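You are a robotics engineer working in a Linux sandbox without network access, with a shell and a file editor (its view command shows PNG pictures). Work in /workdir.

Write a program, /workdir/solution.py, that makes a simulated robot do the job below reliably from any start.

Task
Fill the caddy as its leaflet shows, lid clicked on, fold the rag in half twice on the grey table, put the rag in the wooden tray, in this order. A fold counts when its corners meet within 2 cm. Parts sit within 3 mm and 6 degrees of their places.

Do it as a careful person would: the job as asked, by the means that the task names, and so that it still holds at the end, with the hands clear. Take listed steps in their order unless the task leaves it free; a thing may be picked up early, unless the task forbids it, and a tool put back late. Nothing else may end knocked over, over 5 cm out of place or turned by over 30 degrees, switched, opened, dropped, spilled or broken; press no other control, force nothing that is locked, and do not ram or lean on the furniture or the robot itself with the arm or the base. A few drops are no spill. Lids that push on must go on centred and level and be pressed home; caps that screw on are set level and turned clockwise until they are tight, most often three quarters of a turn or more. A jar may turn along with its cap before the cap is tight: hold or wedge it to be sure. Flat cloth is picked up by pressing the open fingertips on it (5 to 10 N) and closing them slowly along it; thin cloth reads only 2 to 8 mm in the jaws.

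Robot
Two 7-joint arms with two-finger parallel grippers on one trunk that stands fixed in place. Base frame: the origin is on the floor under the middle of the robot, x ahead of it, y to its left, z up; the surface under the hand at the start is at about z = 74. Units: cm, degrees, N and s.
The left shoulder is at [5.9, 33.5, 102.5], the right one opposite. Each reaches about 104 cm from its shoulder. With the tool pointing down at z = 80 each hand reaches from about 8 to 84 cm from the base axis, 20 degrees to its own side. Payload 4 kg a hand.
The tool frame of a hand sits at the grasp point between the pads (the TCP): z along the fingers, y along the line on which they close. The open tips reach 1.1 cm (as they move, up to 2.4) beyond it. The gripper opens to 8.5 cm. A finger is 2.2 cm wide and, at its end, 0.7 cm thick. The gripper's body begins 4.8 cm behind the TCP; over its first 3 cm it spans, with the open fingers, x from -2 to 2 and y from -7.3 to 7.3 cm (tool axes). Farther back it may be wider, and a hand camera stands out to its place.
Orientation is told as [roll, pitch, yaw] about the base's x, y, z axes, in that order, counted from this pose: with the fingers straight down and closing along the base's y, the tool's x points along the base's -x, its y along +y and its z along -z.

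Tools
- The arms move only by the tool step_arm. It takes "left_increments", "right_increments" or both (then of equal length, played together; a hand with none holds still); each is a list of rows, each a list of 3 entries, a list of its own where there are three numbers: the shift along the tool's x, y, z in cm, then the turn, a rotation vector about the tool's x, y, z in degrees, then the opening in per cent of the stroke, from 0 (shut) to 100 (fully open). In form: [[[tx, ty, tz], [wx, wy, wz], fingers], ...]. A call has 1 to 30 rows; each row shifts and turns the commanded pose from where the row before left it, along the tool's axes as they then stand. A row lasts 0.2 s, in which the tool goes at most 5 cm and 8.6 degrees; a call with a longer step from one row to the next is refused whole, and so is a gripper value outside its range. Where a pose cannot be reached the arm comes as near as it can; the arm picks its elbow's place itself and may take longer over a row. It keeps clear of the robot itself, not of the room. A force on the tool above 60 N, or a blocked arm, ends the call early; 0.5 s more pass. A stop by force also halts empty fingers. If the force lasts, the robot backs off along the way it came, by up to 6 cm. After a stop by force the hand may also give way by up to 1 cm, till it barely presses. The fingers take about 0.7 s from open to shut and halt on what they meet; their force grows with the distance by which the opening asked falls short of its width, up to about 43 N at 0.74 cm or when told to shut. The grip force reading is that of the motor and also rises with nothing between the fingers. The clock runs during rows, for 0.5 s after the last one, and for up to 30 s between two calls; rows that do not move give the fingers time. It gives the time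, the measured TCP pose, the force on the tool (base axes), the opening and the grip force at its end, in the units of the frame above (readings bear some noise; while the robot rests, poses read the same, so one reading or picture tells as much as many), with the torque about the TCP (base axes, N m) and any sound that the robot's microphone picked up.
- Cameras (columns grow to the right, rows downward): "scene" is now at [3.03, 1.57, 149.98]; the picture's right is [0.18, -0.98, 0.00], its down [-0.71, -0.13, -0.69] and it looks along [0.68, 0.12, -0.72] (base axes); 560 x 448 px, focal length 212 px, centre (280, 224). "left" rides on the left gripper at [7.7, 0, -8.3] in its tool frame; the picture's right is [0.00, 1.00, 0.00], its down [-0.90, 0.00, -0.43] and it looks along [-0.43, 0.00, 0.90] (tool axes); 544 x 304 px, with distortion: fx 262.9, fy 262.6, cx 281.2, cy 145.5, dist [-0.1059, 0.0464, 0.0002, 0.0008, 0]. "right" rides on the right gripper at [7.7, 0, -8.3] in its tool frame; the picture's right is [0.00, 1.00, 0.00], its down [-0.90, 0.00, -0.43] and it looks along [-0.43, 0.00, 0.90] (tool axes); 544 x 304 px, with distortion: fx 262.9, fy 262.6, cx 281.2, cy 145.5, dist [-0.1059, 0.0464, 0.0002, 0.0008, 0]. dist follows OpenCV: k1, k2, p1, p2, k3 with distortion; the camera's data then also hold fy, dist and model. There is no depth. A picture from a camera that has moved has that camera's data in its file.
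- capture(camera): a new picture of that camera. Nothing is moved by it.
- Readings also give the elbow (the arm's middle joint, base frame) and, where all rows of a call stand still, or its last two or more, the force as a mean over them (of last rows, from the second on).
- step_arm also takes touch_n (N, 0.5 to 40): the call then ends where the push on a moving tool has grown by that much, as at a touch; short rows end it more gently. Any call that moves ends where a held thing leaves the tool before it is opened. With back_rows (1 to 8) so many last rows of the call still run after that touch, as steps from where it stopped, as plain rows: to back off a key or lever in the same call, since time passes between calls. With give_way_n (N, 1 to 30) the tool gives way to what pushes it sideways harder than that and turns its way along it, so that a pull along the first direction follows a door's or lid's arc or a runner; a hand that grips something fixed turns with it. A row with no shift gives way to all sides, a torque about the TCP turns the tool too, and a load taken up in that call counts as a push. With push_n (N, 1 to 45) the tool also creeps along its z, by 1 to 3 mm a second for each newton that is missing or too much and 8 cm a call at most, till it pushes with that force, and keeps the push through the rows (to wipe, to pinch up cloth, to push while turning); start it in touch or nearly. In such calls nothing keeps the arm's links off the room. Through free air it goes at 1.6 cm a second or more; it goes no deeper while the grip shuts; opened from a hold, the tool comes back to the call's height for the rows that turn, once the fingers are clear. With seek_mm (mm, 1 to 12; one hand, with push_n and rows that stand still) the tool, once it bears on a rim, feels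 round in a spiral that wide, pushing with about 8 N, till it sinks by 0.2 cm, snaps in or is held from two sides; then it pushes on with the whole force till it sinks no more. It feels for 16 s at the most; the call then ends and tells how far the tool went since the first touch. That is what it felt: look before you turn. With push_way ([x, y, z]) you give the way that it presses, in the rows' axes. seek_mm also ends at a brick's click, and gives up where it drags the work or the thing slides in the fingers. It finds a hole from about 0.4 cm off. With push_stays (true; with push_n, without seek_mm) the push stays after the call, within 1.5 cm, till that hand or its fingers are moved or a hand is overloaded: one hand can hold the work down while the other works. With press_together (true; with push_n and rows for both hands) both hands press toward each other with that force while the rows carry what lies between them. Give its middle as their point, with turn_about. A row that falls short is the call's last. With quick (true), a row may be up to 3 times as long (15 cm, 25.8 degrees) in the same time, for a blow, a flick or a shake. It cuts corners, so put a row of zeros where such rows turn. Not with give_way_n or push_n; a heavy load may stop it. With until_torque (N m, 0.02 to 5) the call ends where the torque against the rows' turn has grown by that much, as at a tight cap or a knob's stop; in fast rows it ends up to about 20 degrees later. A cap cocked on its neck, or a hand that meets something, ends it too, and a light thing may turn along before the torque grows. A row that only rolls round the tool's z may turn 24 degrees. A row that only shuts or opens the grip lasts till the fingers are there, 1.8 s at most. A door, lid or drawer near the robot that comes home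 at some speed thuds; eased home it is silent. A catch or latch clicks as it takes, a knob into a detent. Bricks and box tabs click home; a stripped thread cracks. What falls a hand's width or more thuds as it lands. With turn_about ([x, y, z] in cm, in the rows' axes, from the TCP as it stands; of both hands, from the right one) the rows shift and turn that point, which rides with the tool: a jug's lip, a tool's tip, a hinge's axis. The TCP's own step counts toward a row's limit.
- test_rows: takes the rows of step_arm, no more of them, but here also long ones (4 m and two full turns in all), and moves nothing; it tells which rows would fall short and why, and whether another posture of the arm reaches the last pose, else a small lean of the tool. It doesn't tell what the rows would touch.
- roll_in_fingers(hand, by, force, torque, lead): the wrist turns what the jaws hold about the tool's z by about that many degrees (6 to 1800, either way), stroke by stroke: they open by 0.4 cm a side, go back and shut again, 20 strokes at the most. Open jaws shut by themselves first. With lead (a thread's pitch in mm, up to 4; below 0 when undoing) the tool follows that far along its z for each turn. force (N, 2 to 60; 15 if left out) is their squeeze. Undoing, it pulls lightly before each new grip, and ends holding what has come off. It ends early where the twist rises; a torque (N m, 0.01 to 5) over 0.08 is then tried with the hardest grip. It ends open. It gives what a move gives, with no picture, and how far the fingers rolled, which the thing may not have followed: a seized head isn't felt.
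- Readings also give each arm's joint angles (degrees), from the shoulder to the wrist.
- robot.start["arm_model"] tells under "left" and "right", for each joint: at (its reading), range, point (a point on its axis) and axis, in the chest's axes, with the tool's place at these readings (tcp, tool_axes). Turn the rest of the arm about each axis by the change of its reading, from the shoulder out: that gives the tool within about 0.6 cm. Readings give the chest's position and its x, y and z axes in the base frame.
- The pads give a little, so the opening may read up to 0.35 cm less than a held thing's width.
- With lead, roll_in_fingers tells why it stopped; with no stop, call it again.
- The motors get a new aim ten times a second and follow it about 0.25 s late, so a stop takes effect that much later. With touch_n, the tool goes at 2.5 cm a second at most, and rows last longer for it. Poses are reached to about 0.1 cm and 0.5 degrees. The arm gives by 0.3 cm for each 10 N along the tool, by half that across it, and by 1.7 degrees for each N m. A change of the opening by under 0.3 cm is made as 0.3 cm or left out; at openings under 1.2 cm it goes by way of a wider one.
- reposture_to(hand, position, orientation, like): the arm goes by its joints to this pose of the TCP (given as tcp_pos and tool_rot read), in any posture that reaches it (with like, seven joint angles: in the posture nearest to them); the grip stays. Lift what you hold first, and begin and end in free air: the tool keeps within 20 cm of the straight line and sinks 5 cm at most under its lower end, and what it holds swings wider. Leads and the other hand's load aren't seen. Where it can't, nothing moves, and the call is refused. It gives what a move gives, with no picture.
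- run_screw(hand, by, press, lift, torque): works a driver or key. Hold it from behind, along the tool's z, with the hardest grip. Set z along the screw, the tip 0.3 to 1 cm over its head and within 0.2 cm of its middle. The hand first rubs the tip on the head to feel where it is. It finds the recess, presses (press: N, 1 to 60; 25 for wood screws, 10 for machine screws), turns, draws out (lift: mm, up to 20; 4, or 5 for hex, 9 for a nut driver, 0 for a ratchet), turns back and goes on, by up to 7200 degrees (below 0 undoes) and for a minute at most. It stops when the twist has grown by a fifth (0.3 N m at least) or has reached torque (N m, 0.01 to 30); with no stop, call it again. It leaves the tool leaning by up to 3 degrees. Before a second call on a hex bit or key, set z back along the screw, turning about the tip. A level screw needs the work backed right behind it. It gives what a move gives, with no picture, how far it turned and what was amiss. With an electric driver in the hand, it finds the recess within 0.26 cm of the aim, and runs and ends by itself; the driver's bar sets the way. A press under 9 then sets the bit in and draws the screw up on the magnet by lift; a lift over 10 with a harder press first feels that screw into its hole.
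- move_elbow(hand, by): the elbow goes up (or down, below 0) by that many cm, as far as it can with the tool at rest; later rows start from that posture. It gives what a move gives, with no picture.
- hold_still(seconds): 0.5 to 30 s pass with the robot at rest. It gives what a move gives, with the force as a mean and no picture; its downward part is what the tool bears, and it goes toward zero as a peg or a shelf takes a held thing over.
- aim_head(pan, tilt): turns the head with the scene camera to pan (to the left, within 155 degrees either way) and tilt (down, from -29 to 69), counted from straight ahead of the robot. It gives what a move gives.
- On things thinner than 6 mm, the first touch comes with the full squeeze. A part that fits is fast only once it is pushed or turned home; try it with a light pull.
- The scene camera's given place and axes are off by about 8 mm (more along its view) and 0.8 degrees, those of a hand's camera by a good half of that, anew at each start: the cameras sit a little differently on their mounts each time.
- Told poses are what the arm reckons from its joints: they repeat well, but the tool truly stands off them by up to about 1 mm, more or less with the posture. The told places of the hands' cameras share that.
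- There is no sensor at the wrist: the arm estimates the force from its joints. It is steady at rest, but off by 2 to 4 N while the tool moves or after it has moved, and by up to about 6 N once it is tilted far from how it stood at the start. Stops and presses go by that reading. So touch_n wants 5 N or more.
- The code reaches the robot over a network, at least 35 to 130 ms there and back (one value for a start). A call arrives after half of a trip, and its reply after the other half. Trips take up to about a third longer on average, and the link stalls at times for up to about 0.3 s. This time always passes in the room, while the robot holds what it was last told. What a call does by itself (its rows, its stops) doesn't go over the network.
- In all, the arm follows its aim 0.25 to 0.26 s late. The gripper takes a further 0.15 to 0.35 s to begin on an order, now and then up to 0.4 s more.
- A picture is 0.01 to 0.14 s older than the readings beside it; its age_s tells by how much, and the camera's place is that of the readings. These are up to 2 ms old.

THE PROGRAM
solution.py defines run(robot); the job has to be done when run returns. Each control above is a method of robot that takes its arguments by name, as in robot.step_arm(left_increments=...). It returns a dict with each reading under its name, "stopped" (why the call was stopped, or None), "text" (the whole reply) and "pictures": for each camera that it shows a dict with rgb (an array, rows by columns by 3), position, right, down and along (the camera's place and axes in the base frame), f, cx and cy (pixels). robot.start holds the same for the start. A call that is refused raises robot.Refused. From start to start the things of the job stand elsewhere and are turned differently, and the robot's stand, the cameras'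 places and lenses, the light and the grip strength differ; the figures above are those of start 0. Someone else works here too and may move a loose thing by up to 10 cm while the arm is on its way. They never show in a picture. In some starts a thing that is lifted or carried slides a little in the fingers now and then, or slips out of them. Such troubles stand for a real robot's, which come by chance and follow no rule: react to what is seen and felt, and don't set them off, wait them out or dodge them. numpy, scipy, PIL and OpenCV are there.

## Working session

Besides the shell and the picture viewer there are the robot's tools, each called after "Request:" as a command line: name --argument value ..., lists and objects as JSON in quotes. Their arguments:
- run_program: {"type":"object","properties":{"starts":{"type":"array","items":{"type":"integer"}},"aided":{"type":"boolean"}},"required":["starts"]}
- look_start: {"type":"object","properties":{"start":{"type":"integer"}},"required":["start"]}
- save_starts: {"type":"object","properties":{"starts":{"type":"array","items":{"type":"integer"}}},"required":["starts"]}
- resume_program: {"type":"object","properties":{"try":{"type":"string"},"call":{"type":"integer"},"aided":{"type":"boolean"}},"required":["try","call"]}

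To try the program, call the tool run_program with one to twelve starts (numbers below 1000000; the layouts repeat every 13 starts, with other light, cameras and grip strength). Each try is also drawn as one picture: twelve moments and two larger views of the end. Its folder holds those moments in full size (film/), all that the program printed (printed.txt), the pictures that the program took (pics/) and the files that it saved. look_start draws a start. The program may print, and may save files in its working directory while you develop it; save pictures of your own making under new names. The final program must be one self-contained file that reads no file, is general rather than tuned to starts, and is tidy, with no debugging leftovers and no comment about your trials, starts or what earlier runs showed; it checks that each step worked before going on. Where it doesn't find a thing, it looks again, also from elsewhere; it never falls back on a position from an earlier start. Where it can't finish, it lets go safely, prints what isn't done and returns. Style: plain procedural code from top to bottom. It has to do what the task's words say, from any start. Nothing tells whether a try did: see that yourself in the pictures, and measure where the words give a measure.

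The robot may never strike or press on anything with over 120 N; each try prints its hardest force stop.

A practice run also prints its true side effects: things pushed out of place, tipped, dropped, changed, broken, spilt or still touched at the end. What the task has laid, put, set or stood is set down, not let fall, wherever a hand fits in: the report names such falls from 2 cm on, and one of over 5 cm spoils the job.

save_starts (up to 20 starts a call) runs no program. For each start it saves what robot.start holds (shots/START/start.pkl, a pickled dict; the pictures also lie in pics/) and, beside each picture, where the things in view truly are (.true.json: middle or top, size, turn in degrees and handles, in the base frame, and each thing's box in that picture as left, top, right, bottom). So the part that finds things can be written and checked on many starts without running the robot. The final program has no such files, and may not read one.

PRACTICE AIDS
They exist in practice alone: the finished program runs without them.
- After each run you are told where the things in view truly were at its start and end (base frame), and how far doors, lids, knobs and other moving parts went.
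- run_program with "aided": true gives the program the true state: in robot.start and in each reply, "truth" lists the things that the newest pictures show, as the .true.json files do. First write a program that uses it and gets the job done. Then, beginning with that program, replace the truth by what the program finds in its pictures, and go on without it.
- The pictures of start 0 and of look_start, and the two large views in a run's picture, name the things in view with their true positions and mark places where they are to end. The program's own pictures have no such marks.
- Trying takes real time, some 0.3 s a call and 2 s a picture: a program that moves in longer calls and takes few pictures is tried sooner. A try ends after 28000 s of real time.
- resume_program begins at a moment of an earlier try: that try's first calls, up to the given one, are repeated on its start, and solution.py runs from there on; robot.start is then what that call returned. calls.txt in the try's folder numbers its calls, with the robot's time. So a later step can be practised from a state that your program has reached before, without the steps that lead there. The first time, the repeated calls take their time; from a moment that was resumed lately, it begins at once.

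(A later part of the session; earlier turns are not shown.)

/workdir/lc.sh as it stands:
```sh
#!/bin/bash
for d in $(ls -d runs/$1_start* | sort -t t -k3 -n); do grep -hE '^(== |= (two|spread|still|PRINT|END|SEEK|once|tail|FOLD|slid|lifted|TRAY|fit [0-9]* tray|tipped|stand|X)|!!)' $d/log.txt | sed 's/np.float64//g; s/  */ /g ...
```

Request:
run_program --starts '[208,209,210,211,212,213,214,215,216,217]' --aided true

```text
start 208: the program ran to its end; ended at 355 s after 227 calls; force stops 0; side effects: none; picture: runs/049_start208/film.png
truly, at the start (base frame, cm): paste caddy middle [49.2, -24.7, 75.4], turned -88.0 degrees; paste jar middle [71.3, -11.2, 77.0], turned 64.0 degrees; sponge damper middle [70.8, -19.3, 75.7], turned -79.0 degrees; round brush middle [60.2, -26.8, 75.9], turned -76.0 degrees; jar lid middle [80.4, -25.3, 74.7], turned -108.0 degrees; rag middle [59.5, 10.2, 74.1], its own corners [[44.0, 29.0, 74.1], [44.1, -7.2, 74.1], [74.1, -8.0, 74.1], [74.0, 28.2, 74.3]], 100% lying open; grey table top [70.3, 11.0, 74.0], turned -90.0 degrees; wooden tray top [59.3, 46.5, 74.5], turned -90.0 degrees; brush rest middle [59.7, -25.4, 74.9], turned -76.0 degrees; wooden tray middle [59.3, 46.5, 75.5], turned -90.0 degrees
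truly, at the end (base frame, cm): paste caddy middle [49.3, -24.6, 75.4], turned -88.0 degrees; paste jar middle [51.1, -19.5, 78.0], turned -89.0 degrees; sponge damper middle [51.5, -29.6, 76.7], turned 23.0 degrees; round brush middle [60.2, -26.8, 75.9], turned -76.0 degrees; jar lid middle [51.1, -19.5, 80.8], turned -84.0 degrees; rag middle [59.5, 10.2, 74.1], its own corners [[44.0, 29.0, 74.1], [44.1, -7.2, 74.1], [74.1, -8.0, 74.1], [74.0, 28.2, 74.3]], 100% lying open; grey table top [70.3, 11.0, 74.0], turned -90.0 degrees; wooden tray top [59.3, 46.5, 74.5], turned -90.0 degrees; brush rest middle [59.7, -25.4, 74.9], turned -76.0 degrees

start 209: the program ran to its end; ended at 550 s after 287 calls; force stops 0; side effects: none; picture: runs/049_start209/film.png
truly, at the start (base frame, cm): paste caddy middle [46.6, -33.9, 75.4], turned 108.0 degrees; paste jar middle [66.6, -29.0, 77.0], turned 3.0 degrees; sponge damper middle [69.1, -40.0, 75.7], turned -18.0 degrees; round brush middle [59.5, -38.6, 75.9], turned -86.0 degrees; jar lid middle [70.6, -48.4, 74.7], turned 173.0 degrees; rag middle [56.9, -2.7, 74.1], its own corners [[40.3, 15.1, 74.1], [42.6, -21.0, 74.1], [72.6, -20.0, 74.1], [70.3, 16.2, 74.3]], 100% lying open; grey table top [65.3, -4.0, 74.0], turned -90.0 degrees; wooden tray top [54.3, 31.5, 74.5], turned -90.0 degrees; brush rest middle [59.2, -37.1, 74.9], turned -86.0 degrees; wooden tray middle [54.3, 31.5, 75.5], turned -90.0 degrees; leaflet middle [83.3, -3.4, 87.3], turned -89.0 degrees
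truly, at the end (base frame, cm): paste caddy middle [46.5, -34.0, 75.4], turned 108.0 degrees; paste jar middle [46.2, -39.4, 78.0], turned 108.0 degrees; sponge damper middle [43.1, -29.8, 76.7], turned -39.0 degrees; round brush middle [49.7, -32.9, 76.6], turned 107.0 degrees; jar lid middle [46.2, -39.4, 80.8], turned -160.0 degrees; rag middle [53.3, 31.9, 75.1], its own corners [[43.7, 25.6, 74.9], [44.7, 25.5, 74.6], [43.8, 26.1, 74.7], [44.6, 25.8, 74.8]], 26% lying open; grey table top [65.3, -4.0, 74.0], turned -90.0 degrees; wooden tray top [54.3, 31.5, 74.5], turned -90.0 degrees; brush rest middle [60.3, -36.2, 74.9], turned -97.0 degrees; wooden tray middle [54.3, 31.5, 75.5], turned -90.0 degrees

start 210: the program ran to its end; ended at 376 s after 182 calls; force stops 0; side effects: none; picture: runs/049_start210/film.png
truly, at the start (base frame, cm): paste caddy middle [48.2, -24.1, 75.4], turned -96.0 degrees; paste jar middle [66.5, -21.1, 77.0], turned 37.0 degrees; sponge damper middle [75.7, -18.0, 75.7], turned 22.0 degrees; round brush middle [59.0, -21.1, 75.9], turned -84.0 degrees; jar lid middle [76.2, -33.6, 74.7], turned 78.0 degrees; rag middle [54.5, 4.2, 74.1], its own corners [[40.5, 24.2, 74.1], [37.8, -12.0, 74.1], [67.6, -15.1, 74.1], [70.4, 21.0, 74.3]], 100% lying open; grey table top [65.3, 6.0, 74.0], turned -90.0 degrees; wooden tray top [54.3, 41.5, 74.5], turned -90.0 degrees; wooden tray middle [54.3, 41.5, 75.5], turned -90.0 degrees; brush rest middle [58.6, -19.6, 74.9], turned -84.0 degrees; leaflet middle [84.1, 16.4, 87.3], turned -86.0 degrees
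truly, at the end (base frame, cm): paste caddy middle [48.2, -24.1, 75.4], turned -96.0 degrees; paste jar middle [50.7, -19.2, 78.0], turned -95.0 degrees; sponge damper middle [49.7, -29.3, 76.7], turned -48.0 degrees; round brush middle [44.9, -23.7, 76.6], turned -96.0 degrees; jar lid middle [50.7, -19.2, 80.8], turned 99.0 degrees; rag middle [54.3, 41.4, 75.1], its own corners [[45.1, 34.1, 74.9], [46.6, 34.4, 74.6], [45.6, 35.0, 74.7], [45.7, 34.8, 74.8]], 25% lying open; grey table top [65.3, 6.0, 74.0], turned -90.0 degrees; wooden tray top [54.3, 41.5, 74.5], turned -90.0 degrees; brush rest middle [58.6, -19.6, 74.9], turned -84.0 degrees; wooden tray middle [54.3, 41.5, 75.5], turned -90.0 degrees

start 211: the program ran to its end; ended at 364 s after 199 calls; force stops 0; side effects: none; picture: runs/049_start211/film.png
truly, at the start (base frame, cm): paste caddy middle [45.9, -30.1, 75.4], turned -63.0 degrees; paste jar middle [67.7, -31.6, 77.0], turned 69.0 degrees; sponge damper middle [80.6, -36.9, 75.7], turned -163.0 degrees; round brush middle [60.0, -30.7, 75.9], turned -80.0 degrees; jar lid middle [69.1, -44.3, 74.7], turned 120.0 degrees; rag middle [56.0, 3.4, 74.1], its own corners [[40.9, 22.5, 74.1], [40.2, -13.7, 74.1], [70.2, -15.1, 74.1], [70.9, 21.1, 74.3]], 100% lying open; grey table top [65.3, 1.0, 74.0], turned -90.0 degrees; wooden tray top [54.3, 36.5, 74.5], turned -90.0 degrees; brush rest middle [59.6, -29.3, 74.9], turned -80.0 degrees; wooden tray middle [54.3, 36.5, 75.5], turned -90.0 degrees; leaflet middle [83.9, 7.4, 87.3], turned -91.0 degrees
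truly, at the end (base frame, cm): paste caddy middle [45.9, -30.1, 75.4], turned -63.0 degrees; paste jar middle [45.5, -24.8, 78.0], turned -64.0 degrees; sponge damper middle [50.0, -33.6, 76.7], turned 167.0 degrees; round brush middle [42.9, -31.7, 76.6], turned -63.0 degrees; jar lid middle [45.5, -24.8, 80.8], turned 134.0 degrees; rag middle [54.2, 36.9, 75.1], its own corners [[45.1, 30.4, 75.1], [45.4, 30.3, 74.6], [44.8, 30.4, 74.7], [45.4, 31.2, 74.9]], 26% lying open; grey table top [65.3, 1.0, 74.0], turned -90.0 degrees; wooden tray top [54.3, 36.5, 74.5], turned -90.0 degrees; brush rest middle [59.7, -29.2, 74.9], turned -80.0 degrees; wooden tray middle [54.3, 36.5, 75.5], turned -90.0 degrees
truly, parts that move: light switch rocker turns from -7 (shut) to 7 (open) degrees: 7 at the start, 7 to 7 on the way, 7 at the end

start 212: the program ran to its end; ended at 335 s after 179 calls; force stops 0; side effects: none; picture: runs/049_start212/film.png
truly, at the start (base frame, cm): paste caddy middle [37.7, -38.2, 75.4], turned 91.0 degrees; paste jar middle [52.9, -26.2, 77.0], turned 166.0 degrees; sponge damper middle [58.3, -37.6, 75.7], turned -145.0 degrees; round brush middle [50.0, -41.5, 75.9], turned -89.0 degrees; jar lid middle [68.3, -46.8, 74.7], turned -25.0 degrees; rag middle [51.4, -1.0, 74.1], its own corners [[34.8, 16.9, 74.1], [37.0, -19.3, 74.1], [67.1, -18.3, 74.1], [64.8, 17.8, 74.3]], 100% lying open; grey table top [60.3, -4.0, 74.0], turned -90.0 degrees; wooden tray top [49.3, 31.5, 74.5], turned -90.0 degrees; leaflet middle [78.1, 3.1, 87.3], turned -92.0 degrees; brush rest middle [49.8, -40.0, 74.9], turned -89.0 degrees
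truly, at the end (base frame, cm): paste caddy middle [37.7, -38.2, 75.4], turned 92.0 degrees; paste jar middle [35.9, -43.3, 78.0], turned 89.0 degrees; sponge damper middle [35.6, -33.3, 76.7], turned 174.0 degrees; round brush middle [41.2, -38.0, 76.6], turned 91.0 degrees; jar lid middle [35.9, -43.3, 80.8], turned -35.0 degrees; rag middle [48.9, 31.6, 75.0], its own corners [[39.2, 25.0, 74.9], [40.6, 25.0, 74.6], [39.6, 25.6, 74.7], [40.1, 25.3, 74.8]], 26% lying open; grey table top [60.3, -4.0, 74.0], turned -90.0 degrees; wooden tray top [49.3, 31.5, 74.5], turned -90.0 degrees; brush rest middle [49.8, -39.9, 74.9], turned -89.0 degrees; wooden tray middle [49.3, 31.5, 75.5], turned -90.0 degrees

start 213: the program ran to its end; ended at 457 s after 256 calls; force stops 0; side effects: none; picture: runs/049_start213/film.png
truly, at the start (base frame, cm): paste caddy middle [40.8, -48.3, 75.4], turned -2.0 degrees; paste jar middle [63.2, -32.7, 77.0], turned -65.0 degrees; sponge damper middle [71.5, -43.0, 75.7], turned 75.0 degrees; round brush middle [56.3, -37.5, 75.9], turned -87.0 degrees; jar lid middle [55.1, -50.5, 74.7], turned -12.0 degrees; rag middle [49.8, -7.5, 74.1], its own corners [[31.1, 8.1, 74.1], [37.9, -27.4, 74.1], [67.5, -22.7, 74.1], [60.8, 12.9, 74.3]], 100% lying open; grey table top [60.3, -4.0, 74.0], turned -90.0 degrees; wooden tray top [49.3, 31.5, 74.5], turned -90.0 degrees; brush rest middle [56.0, -36.0, 74.9], turned -87.0 degrees; wooden tray middle [49.3, 31.5, 75.5], turned -90.0 degrees; leaflet middle [78.2, 7.6, 87.3], turned -88.0 degrees
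truly, at the end (base frame, cm): paste caddy middle [40.9, -48.4, 75.4], turned -2.0 degrees; paste jar middle [35.9, -46.3, 78.0], turned -3.0 degrees; sponge damper middle [46.0, -46.6, 76.7], turned 165.0 degrees; round brush middle [40.7, -51.8, 76.6], turned -2.0 degrees; jar lid middle [35.9, -46.3, 80.8], turned -62.0 degrees; rag middle [49.2, 31.7, 75.0], its own corners [[40.0, 25.2, 75.0], [40.1, 25.5, 74.6], [39.6, 25.8, 74.6], [40.4, 25.8, 74.9]], 26% lying open; grey table top [60.3, -4.0, 74.0], turned -90.0 degrees; wooden tray top [49.3, 31.5, 74.5], turned -90.0 degrees; brush rest middle [56.0, -36.0, 74.9], turned -87.0 degrees; wooden tray middle [49.3, 31.5, 75.5], turned -90.0 degrees
truly, parts that move: light switch rocker turns from -7 (shut) to 7 (open) degrees: 7 at the start, 7 to 7 on the way, 7 at the end

start 214: the program ran to its end; ended at 342 s after 181 calls; force stops 0; side effects: none; picture: runs/049_start214/film.png
truly, at the start (base frame, cm): paste caddy middle [34.9, -36.4, 75.4], turned -76.0 degrees; paste jar middle [56.5, -43.9, 77.0], turned 159.0 degrees; sponge damper middle [48.9, -49.3, 75.7], turned 84.0 degrees; round brush middle [51.8, -30.7, 75.9], turned -109.0 degrees; jar lid middle [70.3, -31.9, 74.7], turned -17.0 degrees; rag middle [46.5, -6.0, 74.1], its own corners [[30.4, 12.3, 74.1], [31.6, -23.9, 74.1], [61.6, -23.8, 74.1], [60.4, 12.5, 74.3]], 100% lying open; grey table top [55.3, -4.0, 74.0], turned -90.0 degrees; wooden tray top [44.3, 31.5, 74.5], turned -90.0 degrees; brush rest middle [52.1, -29.2, 74.9], turned -109.0 degrees; leaflet middle [72.6, 1.4, 87.3], turned -87.0 degrees
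truly, at the end (base frame, cm): paste caddy middle [35.0, -36.4, 75.4], turned -76.0 degrees; paste jar middle [35.7, -31.0, 78.0], turned -77.0 degrees; sponge damper middle [38.1, -40.8, 76.7], turned 74.0 degrees; round brush middle [31.7, -37.4, 76.6], turned -76.0 degrees; jar lid middle [35.7, -31.0, 80.8], turned 74.0 degrees; rag middle [43.9, 31.8, 75.0], its own corners [[34.9, 24.6, 75.0], [35.8, 24.9, 74.6], [34.9, 25.3, 74.7], [35.5, 25.1, 74.8]], 25% lying open; grey table top [55.3, -4.0, 74.0], turned -90.0 degrees; wooden tray top [44.3, 31.5, 74.5], turned -90.0 degrees; wooden tray middle [44.3, 31.5, 75.5], turned -90.0 degrees; brush rest middle [52.2, -29.2, 74.9], turned -109.0 degrees
truly, parts that move: light switch rocker turns from -7 (shut) to 7 (open) degrees: 7 at the start, 7 to 7 on the way, 7 at the end

start 215: the program ran to its end; ended at 491 s after 270 calls; force stops 0; side effects: none; picture: runs/049_start215/film.png
truly, at the start (base frame, cm): paste caddy middle [42.2, -37.1, 75.4], turned -98.0 degrees; paste jar middle [69.2, -37.2, 77.0], turned -102.0 degrees; sponge damper middle [78.5, -35.5, 75.7], turned 82.0 degrees; round brush middle [60.6, -34.1, 75.9], turned -71.0 degrees; jar lid middle [68.1, -47.2, 74.7], turned -97.0 degrees; rag middle [50.2, -5.3, 74.1], its own corners [[36.8, 15.0, 74.1], [33.0, -21.0, 74.1], [62.8, -24.9, 74.1], [66.5, 11.0, 74.3]], 100% lying open; grey table top [60.3, -4.0, 74.0], turned -90.0 degrees; wooden tray top [49.3, 31.5, 74.5], turned -90.0 degrees; brush rest middle [59.9, -32.8, 74.9], turned -71.0 degrees; wooden tray middle [49.3, 31.5, 75.5], turned -90.0 degrees
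truly, at the end (base frame, cm): paste caddy middle [42.6, -37.0, 75.4], turned -99.0 degrees; paste jar middle [45.5, -32.4, 78.0], turned -98.0 degrees; sponge damper middle [43.8, -42.2, 76.7], turned 82.0 degrees; round brush middle [39.3, -36.5, 76.6], turned -99.0 degrees; jar lid middle [45.5, -32.4, 80.8], turned -87.0 degrees; rag middle [49.5, 31.7, 75.0], its own corners [[40.4, 24.8, 75.0], [40.9, 25.3, 74.6], [40.1, 25.6, 74.7], [40.9, 25.5, 74.9]], 26% lying open; grey table top [60.3, -4.0, 74.0], turned -90.0 degrees; wooden tray top [49.3, 31.5, 74.5], turned -90.0 degrees; wooden tray middle [49.3, 31.5, 75.5], turned -90.0 degrees; brush rest middle [60.0, -32.7, 74.9], turned -71.0 degrees
truly, parts that move: light switch rocker turns from -7 (shut) to 7 (open) degrees: 7 at the start, 7 to 7 on the way, 7 at the end

start 216: the program ran to its end; ended at 363 s after 198 calls; force stops 0; side effects: none; picture: runs/049_start216/film.png
truly, at the start (base frame, cm): paste caddy middle [46.1, -33.7, 75.4], turned 92.0 degrees; paste jar middle [72.5, -24.0, 77.0], turned 106.0 degrees; sponge damper middle [58.5, -22.7, 75.7], turned -50.0 degrees; round brush middle [64.3, -35.4, 75.9], turned -94.0 degrees; jar lid middle [85.3, -22.6, 74.7], turned 16.0 degrees; rag middle [56.3, 2.5, 74.1], its own corners [[40.9, 21.4, 74.1], [40.8, -14.8, 74.1], [70.8, -15.8, 74.1], [70.9, 20.4, 74.3]], 100% lying open; grey table top [65.3, 1.0, 74.0], turned -90.0 degrees; wooden tray top [54.3, 36.5, 74.5], turned -90.0 degrees; brush rest middle [64.3, -33.9, 74.9], turned -94.0 degrees; wooden tray middle [54.3, 36.5, 75.5], turned -90.0 degrees; leaflet middle [83.0, 8.5, 87.3], turned -92.0 degrees
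truly, at the end (base frame, cm): paste caddy middle [46.1, -33.6, 75.4], turned 91.0 degrees; paste jar middle [44.1, -38.8, 78.0], turned 92.0 degrees; sponge damper middle [44.0, -28.7, 76.7], turned -19.0 degrees; round brush middle [49.4, -33.6, 76.6], turned 92.0 degrees; jar lid middle [44.1, -38.8, 80.8], turned -84.0 degrees; rag middle [54.1, 37.1, 75.0], its own corners [[44.2, 30.5, 74.7], [46.4, 30.0, 74.6], [45.5, 30.6, 74.6], [45.3, 30.5, 74.8]], 26% lying open; grey table top [65.3, 1.0, 74.0], turned -90.0 degrees; wooden tray top [54.3, 36.5, 74.5], turned -90.0 degrees; brush rest middle [64.3, -33.9, 74.9], turned -94.0 degrees; wooden tray middle [54.3, 36.5, 75.5], turned -90.0 degrees
truly, parts that move: light switch rocker turns from -7 (shut) to 7 (open) degrees: 7 at the start, 7 to 7 on the way, 7 at the end

start 217: the program ran to its end; ended at 546 s after 291 calls; force stops 0; side effects: none; picture: runs/049_start217/film.png
truly, at the start (base frame, cm): paste caddy middle [47.0, -28.0, 75.4], turned -72.0 degrees; paste jar middle [75.1, -22.7, 77.0], turned -108.0 degrees; sponge damper middle [66.7, -17.1, 75.7], turned -170.0 degrees; round brush middle [63.6, -31.2, 75.9], turned -125.0 degrees; jar lid middle [80.5, -33.9, 74.7], turned -42.0 degrees; rag middle [55.8, 8.2, 74.1], its own corners [[39.7, 26.5, 74.1], [40.9, -9.7, 74.1], [71.0, -9.5, 74.1], [69.8, 26.6, 74.3]], 100% lying open; grey table top [65.3, 6.0, 74.0], turned -90.0 degrees; wooden tray top [54.3, 41.5, 74.5], turned -90.0 degrees; brush rest middle [64.3, -29.9, 74.9], turned -125.0 degrees; wooden tray middle [54.3, 41.5, 75.5], turned -90.0 degrees
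truly, at the end (base frame, cm): paste caddy middle [47.0, -28.0, 75.4], turned -72.0 degrees; paste jar middle [47.4, -22.6, 78.0], turned -74.0 degrees; sponge damper middle [50.6, -32.1, 76.7], turned -33.0 degrees; round brush middle [43.8, -29.0, 76.6], turned -72.0 degrees; jar lid middle [47.4, -22.6, 80.8], turned -25.0 degrees; rag middle [53.7, 42.3, 75.0], its own corners [[44.3, 35.8, 75.0], [45.6, 35.3, 74.6], [44.6, 35.8, 74.7], [45.1, 36.1, 74.9]], 26% lying open; grey table top [65.3, 6.0, 74.0], turned -90.0 degrees; wooden tray top [54.3, 41.5, 74.5], turned -90.0 degrees; brush rest middle [64.3, -29.9, 74.9], turned -125.0 degrees; wooden tray middle [54.3, 41.5, 75.5], turned -90.0 degrees
```

```bash
cd /workdir && ./lc.sh 049 190 | grep -E '==|PRINT|END|FOLD|TRAY|!!|SEEK|tipped|stand'
```

```text
== start 208
= PRINT Trying again: the jaws missed the lid
!! GAVE UP the damper is not in its place
= PRINT Stopped: the damper is not in its place. Not done: filling the caddy, the first fold, the second fold, putting the rag in the tray
== start 209
!! t=68.8 | r [53.92 -38.95 83.62] [0.0 -0.1 -133.0] F[-0.1 -0.9 0.6] w3.52 J[-2 37 7 96 -6 47 59] stopped in row 11 (right hand): the held thing left the tool; the commanded pose is now the
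= PRINT Trying again: stopped in row 11 (right hand): the held thing left the tool; the commanded pose is now the measured one
= tipped 13 jar 0.97 err [1.32 -2.12 1.31] tilt 108 at 125 true 90 61.0 [73.2, 79.8]
= stand jar [-0.77 304.91 0. 127.07 64. ] [64.8 -26.2 77. ]
!! t=178.8 | r [46.14 -39.34 83.63] [-0.1 0.0 137.3] F[-0.6 1.3 0.7] w3.56 J[10 31 27 112 -21 42 -13] stopped in row 3 (right hand): the held thing left the tool; the commanded pose is now t
= PRINT Trying again: stopped in row 3 (right hand): the held thing left the tool; the commanded pose is now the measured one
= tipped 24 jar 1.34 err [-0.08 -0.19 -0.14] tilt 58 at -39 true 57 91.0 [74.1, 83.1]
= stand jar [1.73 141.01 0. 127.07 58.46] [64.8 -26.2 77. ]
= END jar [-0.04 -0.05 -0. ] 0.0 lid [-5.04 1.95 1. ] damper [0.05 -0.06 -0. ] brush [0.06 0.02 -0. ] -1.0
= FOLD w 2.44 2.44 seen [-0.2 0.9] true [0.1 0.5] 03 [-1. -0.1] 12 [0.9 -0.6] top [0.2 -0.1] MAX 1.2 h 76.7 [-4.82 18.54 15.18 0.94]
= TRAY w 8.51 2.39 true [-9.5 -6.1] 03 [-0.9 -0.2] 12 [0.9 -0.6] top [-0.1 -0.1] MAX 1.1 h 77.2 [-6.45 16.98 14.48 0.94] [-7.85 -8.46] [10.04 7.44]
== start 210
= END jar [-0.13 -0.03 -0. ] 1.0 lid [-5.13 1.97 1. ] damper [0.01 0.04 -0. ] brush [-0.05 0.08 -0. ] 0.0
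= FOLD w 2.35 2.41 seen [-0.4 0.7] true [0. 0.6] 03 [-1. -0.4] 12 [1.1 -0.9] top [-0.5 -0.1] MAX 1.6 h 76.6 [-5.36 18.35 14.96 0.93]
= TRAY w 8.51 2.35 true [-8.7 -6.9] 03 [-0.6 -0.7] 12 [1. -0.6] top [-0.7 -0.3] MAX 1.6 h 77.7 [-2.14 17.04 15.49 0.9 ] [-8.38 -7.77] [8.98 8.17]
== start 211
= END jar [0.1 0.05 -0. ] -1.0 lid [-4.9 2.05 1. ] damper [-0.02 0.06 -0. ] brush [0.06 0. -0. ] 0.0
= FOLD w 2.35 2.35 seen [-0.4 0.7] true [0. 0.4] 03 [-0.6 -0.5] 12 [0.6 0. ] top [0.2 0.5] MAX 1.1 h 76.6 [-4.24 18.61 15.56 0.94]
= TRAY w 8.47 2.4 true [-8.9 -6.1] 03 [-0.3 -0.8] 12 [0.6 -0.1] top [0.1 0.5] MAX 1.0 h 77.6 [-5. 17.59 14.62 0.91] [-8.77 -8.16] [8.98 7.36]
== start 212
= END jar [-0.03 -0.02 -0. ] -3.0 lid [-5.03 1.98 1. ] damper [-0.03 -0.07 -0. ] brush [0.08 -0.1 -0. ] -1.0
= FOLD w 2.38 2.42 seen [-0.4 0.7] true [-0.1 0.6] 03 [-1. -0.1] 12 [1. -0.7] top [-0.3 -0. ] MAX 1.4 h 76.7 [-4.7 18.45 15.08 0.93]
= TRAY w 8.5 2.42 true [-8.7 -5.6] 03 [-0.9 -0.3] 12 [1. -0.6] top [-0.4 -0.2] MAX 1.4 h 76.8 [-4.28 17.46 14.73 0.94] [-8.42 -8.02] [9.81 7.62]
== start 213
= PRINT Trying again: the jaws missed the damper
= END jar [-0.07 -0.08 -0. ] -1.0 lid [-5.07 1.92 1. ] damper [0.03 -0.02 -0. ] brush [-0.08 -0. -0. ] 0.0
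= FOLD w 2.41 2.37 seen [-0.4 0.7] true [-0.1 0.5] 03 [-0.7 -0.4] 12 [0.7 -0.3] top [-0. 0.1] MAX 0.8 h 77.1 [-6.44 18.46 15.28 0.94]
= TRAY w 8.48 2.37 true [-8.9 -7. ] 03 [-0.4 -0.6] 12 [0.5 -0.3] top [0.4 -0.1] MAX 0.9 h 77.3 [-7.64 16.9 14.65 0.91] [-8.81 -7.81] [8.61 8.21]
== start 214
= END jar [-0.07 -0.01 -0. ] -1.0 lid [-5.07 1.99 1. ] damper [0.02 -0.06 -0. ] brush [0.17 -0.04 -0. ] 0.0
= FOLD w 2.46 2.46 seen [-0.2 0.7] true [-0. 0.6] 03 [-0.9 -0.3] 12 [0.9 -0.7] top [-0.2 0.1] MAX 1.2 h 76.8 [-5.36 18.32 15.23 0.94]
= TRAY w 8.5 2.42 true [-8.9 -6.7] 03 [-0.6 -0.5] 12 [0.9 -0.4] top [-0.1 -0.3] MAX 1.0 h 77.6 [-2.9 17.35 15.42 0.88] [-8.01 -8. ] [9.19 7.61]
== start 215
= PRINT Trying again: the jar is not where it was seen
= PRINT Trying again: the jar is not where it was seen
= END jar [0. 0.14 -0. ] 1.0 lid [-5. 2.14 1. ] damper [-0.05 -0. -0. ] brush [0.02 0.06 -0. ] 0.0
= FOLD w 2.35 2.41 seen [-0.2 0.7] true [0.1 0.3] 03 [-0.6 -0.5] 12 [0.8 -0.4] top [0.4 -0.1] MAX 1.3 h 77.0 [-6.55 18.35 15.22 0.95]
= TRAY w 8.53 2.35 true [-8.7 -7.3] 03 [-0.5 -0.7] 12 [0.8 -0.3] top [0.2 -0.3] MAX 0.9 h 77.2 [-5.75 17.61 15.32 0.89] [-9.02 -8.03] [8.82 8.02]
== start 216
= END jar [-0.16 0.09 -0. ] 1.0 lid [-5.16 2.09 1. ] damper [-0.06 0.01 -0. ] brush [-0.06 0.1 -0. ] 1.0
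= FOLD w 2.37 2.39 seen [-0.8 1.3] true [-0.1 0.8] 03 [-1.2 0.4] 12 [0.9 -0.7] top [-0.8 0.2] MAX 2.0 h 76.5 [-4.9 18.59 15.01 0.93]
= TRAY w 8.53 2.39 true [-8.8 -6.8] 03 [-1.1 -0. ] 12 [0.9 -0.6] top [-1.2 0.2] MAX 2.3 h 76.9 [-3.46 17.69 15.03 0.92] [-8.59 -8.39] [9.79 7.19]
== start 217
= PRINT Trying again: the jar is not where it was seen
= PRINT Trying again: the jaws missed the jar
!! t=153.1 | r [70.01 -16.02 88.31] [-0.4 -13.7 60.4] F[-0.8 -1.7 -0.2] w3.65 J[14 49 8 62 -19 61 -120] stopped in row 5 (right hand): the held thing left the tool; the commanded pose is now
= PRINT Trying again: stopped in row 5 (right hand): the held thing left the tool; the commanded pose is now the measured one
!! t=297.3 | r [50.86 -32.14 86.6] [0.2 -8.0 170.1] F[0.4 0.1 0.9] w2.71 J[-9 37 -14 92 8 60 -17] stopped in row 3 (right hand): the held thing left the tool; the commanded pose is now the m
= PRINT Trying again: stopped in row 3 (right hand): the held thing left the tool; the commanded pose is now the measured one
= END jar [-0.01 0.05 -0. ] -2.0 lid [-5.01 2.05 1. ] damper [0.01 0.16 -0. ] brush [-0.04 0.05 -0. ] 0.0
= FOLD w 2.35 2.35 seen [-0.4 0.9] true [0.1 0.4] 03 [-0.8 -0.3] 12 [1. -0.5] top [-0. 0.4] MAX 1.1 h 76.9 [-3.75 18.7 15.31 0.94]
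= TRAY w 8.52 2.35 true [-9.1 -6.3] 03 [-0.8 -0.3] 12 [1. -0.5] top [-0.4 0.4] MAX 1.4 h 77.4 [-3.9 16.87 14.87 0.92] [-8.21 -8.41] [9.41 7.21]
```

```bash
cd /workdir && cat lc.sh; grep -E '^=|^!!' runs/049_start208/log.txt | cut -c1-170; ls runs/049_start208 runs/049_start208/pics
```

```text
#!/bin/bash
for d in $(ls -d runs/$1_start* | sort -t t -k3 -n); do grep -hE '^(== |= (two|spread|still|PRINT|END|SEEK|once|tail|FOLD|slid|lifted|TRAY|fit [0-9]* tray|tipped|stand|X)|!!)' $d/log.txt | sed 's/np.float64//g; s/  */ /g; s/\[ /[/g' | cut -c1-${2:-220}; done
== start 208
= fit 3 caddy search 0.93 err [-0.6   0.13  0.  ] -0.1
= calib [-0.01 -0.24 -0.63 -0.25 -0.01 -0.3 ] [0.99 0.99 0.99 0.99 0.96]
= fit 6 caddy calib 0.00 err [-0.   -0.12  0.  ] -0.3
= fit 6 jar search 0.71 err [ 0.17 -0.22  0.  ] -64.0
= fit 6 lid search 0.52 err [ 0.15 -0.28  0.  ] 108.0
= fit 6 damper search 0.90 err [ 0.12 -0.11  0.  ] 79.0
= fit 6 brush search 0.80 err [ 0.29 -0.16 -0.05] -0.1
= fit 7 jar label 0.96 err [ 0.18 -0.11  0.  ] -64.0
= fit 8 jar label 0.98 err [-0.06  0.11  0.  ] -64.0
= fit 8 jar yaw 26.87 err [-0.24  0.13  0.  ] 0.0
= plan jar [  2.55  44.    -8.   251.71]
= fit 9 jar  0.92 err [ 0.03 -0.16  0.  ] 0.0
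= fit 10 jar held 0.90 err [0.04 0.15 0.02] 0.7 slip [-0.06 -0.07  0.02]
= fit 10 caddy  0.65 err [0.18 0.11 0.  ] -0.3
= touch jar [-0.04  0.01  0.07] [-0.1, -1.5, 0.7] False
= fit 11 jar  0.98 err [0.08 0.15 0.  ] 0.7
= fit 11 caddy  0.80 err [0.14 0.11 0.  ] -0.3
= fit 12 jar label 0.98 err [-0.01  0.18  0.  ] 0.7
= fit 13 jar label 0.98 err [ 0.03 -0.08  0.  ] 0.7
= fit 13 jar yaw 66.77 err [-0.14 -0.1   0.  ] -1.0
= check jar [-0.03 -0.02  0.  ] -1.7
= plan lid [  2.88 190.    14.   200.  ]
= fit 14 lid  0.98 err [0.16 0.07 0.  ] 108.0
= PRINT Trying again: the jaws missed the lid
= fit 15 caddy  0.88 err [0.15 0.06 0.  ] -0.3
= fit 18 lid search 0.94 err [-0.01 -0.09  0.  ] 105.0
= plan lid [  3.58 180.     0.   200.  ]
= fit 19 lid  0.92 err [0.11 0.06 0.  ] 105.0
= fit 20 lid held 0.95 err [0.12 0.08 0.03] -4.3 slip [ 0.01 -0.02  0.12]
= fit 20 jar  0.98 err [0.2  0.06 0.  ] 0.7
= touch lid [ 0.03 -0.01  0.2 ] [0.1, -3.2, -0.5] False
= press 25 [ 0.08 -0.03 -0.04] True
= fit 21 lid  0.98 err [0.2  0.06 0.  ] -3.3
= check lid [ 0.01 -0.    0.  ] 0.0
= plan damper [  3.43 170.     0.   140.  ]
= fit 22 damper  0.98 err [0.18 0.07 0.  ] 79.0
= fit 23 damper held 0.90 err [ 0.09 -0.05 -0.02] 19.7 slip [-0.14  0.02 -0.01]
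= fit 23 caddy  0.69 err [ 0.22 -0.06  0.  ] -0.4
= touch damper [-0.01 -0.02 -0.  ] [-1.0, -3.1, 0.6] True
= fit 24 damper  0.98 err [-0.15 -0.03 -1.  ] 19.6
= fit 24 caddy  0.66 err [ 0.22 -0.07  0.  ] -0.4
= check damper [-0.25  0.15 -1.  ] 0.1
= plan damper [  3.37 131.6    0.   221.6 ]
= fit 25 damper  0.98 err [ 0.18 -0.06  0.  ] 19.6
= fit 26 damper held 0.96 err [0.07 0.11 0.02] -70.4 slip [-0.1  -0.06 -0.01]
= fit 26 caddy  0.83 err [0.18 0.13 0.  ] -0.3
= touch damper [ 0.03 -0.04  0.  ] [-0.1, -0.9, -0.3] True
= fit 27 damper  0.98 err [-0.21  0.14 -1.  ] -70.3
= fit 27 caddy  0.66 err [0.21 0.18 0.  ] -0.2
= check damper [-0.19 -0.21 -1.  ] -0.1
= plan damper [  3.4  141.67   0.   221.67]
= fit 28 damper  0.98 err [0.19 0.01 0.  ] -70.3
= fit 29 damper held 0.98 err [0.09 0.11 0.01] -151.2 slip [-0.19 -0.06  0.01]
= fit 29 caddy  0.83 err [0.24 0.15 0.  ] -0.2
= touch damper [ 0.02 -0.03  0.03] [0.6, -1.5, -1.0] True
= fit 30 damper  0.98 err [-0.23  0.15 -1.  ] -151.2
= fit 30 caddy  0.65 err [0.21 0.18 0.  ] -0.2
= check damper [-0.19 -0.23 -1.  ] 0.1
= plan damper [  3.4  141.84   0.   221.84]
= fit 31 damper  0.98 err [ 0.17 -0.01  0.  ] -151.2
= fit 32 damper held 0.98 err [0.13 0.14 0.03] 129.8 slip [-0.2  -0.1  -0.04]
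= fit 32 caddy  0.84 err [0.24 0.13 0.  ] -0.2
= touch damper [ 0.02 -0.04  0.01] [0.1, -2.5, 0.3] True
= fit 33 damper  0.98 err [-0.21  0.12 -1.  ] 128.8
= fit 33 caddy  0.66 err [0.21 0.16 0.  ] -0.2
= check damper [-0.19 -0.21 -1.  ] 0.0
= plan damper [  3.4  141.78   0.   221.78]
= fit 34 damper  0.98 err [ 0.18 -0.04  0.  ] 128.8
= fit 35 damper held 0.96 err [0.21 0.13 0.03] 48.8 slip [-0.21 -0.07 -0.06]
= fit 35 caddy  0.84 err [0.25 0.14 0.  ] -0.1
= touch damper [0.02 0.03 0.06] [1.3, -1.4, 0.9] True
= fit 36 damper  0.98 err [-0.15  0.13 -1.  ] 48.9
= fit 36 caddy  0.66 err [0.21 0.15 0.  ] -0.2
= check damper [-0.24 -0.19 -1.  ] 0.1
= plan damper [  3.4  141.86   0.   221.86]
= fit 37 damper  0.98 err [ 0.21 -0.12  0.  ] 48.9
= fit 38 damper held 0.98 err [0.13 0.07 0.03] -31.2 slip [-0.18 -0.03  0.01]
= fit 38 caddy  0.84 err [0.25 0.15 0.  ] -0.2
= touch damper [0.04 0.04 0.02] [-0.5, -1.4, 1.0] True
= fit 39 damper  0.98 err [-0.19  0.11 -1.  ] -31.2
= fit 39 caddy  0.67 err [0.16 0.12 0.  ] -0.1
= check damper [-0.23 -0.2  -1.  ] -0.1
= plan damper [  3.4  141.84   0.   221.84]
= fit 40 damper  0.98 err [ 0.17 -0.05  0.  ] -31.2
= fit 41 damper held 0.98 err [0.11 0.12 0.02] -111.1 slip [-0.26 -0.06 -0.12]
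= fit 41 caddy  0.84 err [0.19 0.11 0.  ] -0.0
= touch damper [ 0.03 -0.07  0.01] [-1.8, -2.7, 0.8] True
= fit 42 damper  0.98 err [-0.11  0.11 -1.  ] -111.0
= fit 42 caddy  0.65 err [0.17 0.11 0.  ] -0.1
= check damper [-0.18 -0.25 -1.  ] 0.0
!! GAVE UP the damper is not in its place
= PRINT Stopped: the damper is not in its place. Not done: filling the caddy, the first fold, the second fold, putting the rag in the tray
runs/049_start208:
calls.txt
film
film.png
log.txt
pics
printed.txt
snap_01_find_rag_roughly.pkl
snap_02_lookout_pictures.pkl
snap_03_lookout_pictures.pkl
snap_04_calibrate.pkl
snap_05_calibrate.pkl
snap_06_calibrate.pkl
snap_07_read_label.pkl
snap_08_read_label.pkl
snap_09_hover_over.pkl
snap_10_line_up.pkl
snap_11_is_in_place.pkl
snap_12_read_label.pkl
snap_13_read_label.pkl
snap_14_hover_over.pkl
snap_15_find_caddy_again.pkl
snap_16_recover.pkl
snap_17_recover.pkl
snap_18_recover.pkl
snap_19_hover_over.pkl
snap_20_line_up.pkl
snap_21_is_in_place.pkl
snap_22_hover_over.pkl
snap_23_line_up.pkl
snap_24_is_in_place.pkl
snap_25_hover_over.pkl
snap_26_line_up.pkl
snap_27_is_in_place.pkl
snap_28_hover_over.pkl
snap_29_line_up.pkl
snap_30_is_in_place.pkl
snap_31_hover_over.pkl
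snap_32_line_up.pkl
snap_33_is_in_place.pkl
snap_34_hover_over.pkl
snap_35_line_up.pkl
snap_36_is_in_place.pkl
snap_37_hover_over.pkl
snap_38_line_up.pkl
snap_39_is_in_place.pkl
snap_40_hover_over.pkl
snap_41_line_up.pkl
snap_42_is_in_place.pkl
snap_43_run.pkl
solution.py

runs/049_start208/pics:
000_left.json
000_left.png
000_right.json
000_right.png
000_scene.json
000_scene.png
006_scene.json
006_scene.png
009_right.json
009_right.png
013_right.json
013_right.png
017_right.json
017_right.png
020_right.json
020_right.png
024_right.json
024_right.png
028_right.json
028_right.png
033_right.json
033_right.png
038_right.json
038_right.png
047_right.json
047_right.png
057_right.json
057_right.png
060_right.json
060_right.png
065_right.json
065_right.png
069_right.json
069_right.png
081_right.json
081_right.png
085_right.json
085_right.png
088_right.json
088_right.png
092_right.json
092_right.png
095_right.json
095_right.png
104_right.json
104_right.png
116_right.json
116_right.png
120_right.json
120_right.png
128_right.json
128_right.png
137_right.json
137_right.png
140_right.json
140_right.png
148_right.json
148_right.png
157_right.json
157_right.png
160_right.json
160_right.png
168_right.json
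168_right.png
177_right.json
177_right.png
180_right.json
180_right.png
188_right.json
188_right.png
196_right.json
196_right.png
200_right.json
200_right.png
207_right.json
207_right.png
216_right.json
216_right.png
219_right.json
219_right.png
227_right.json
227_right.png
235_right.json
235_right.png
238_right.json
238_right.png
246_right.json
246_right.png
255_right.json
255_right.png
257_scene.json
257_scene.png
```

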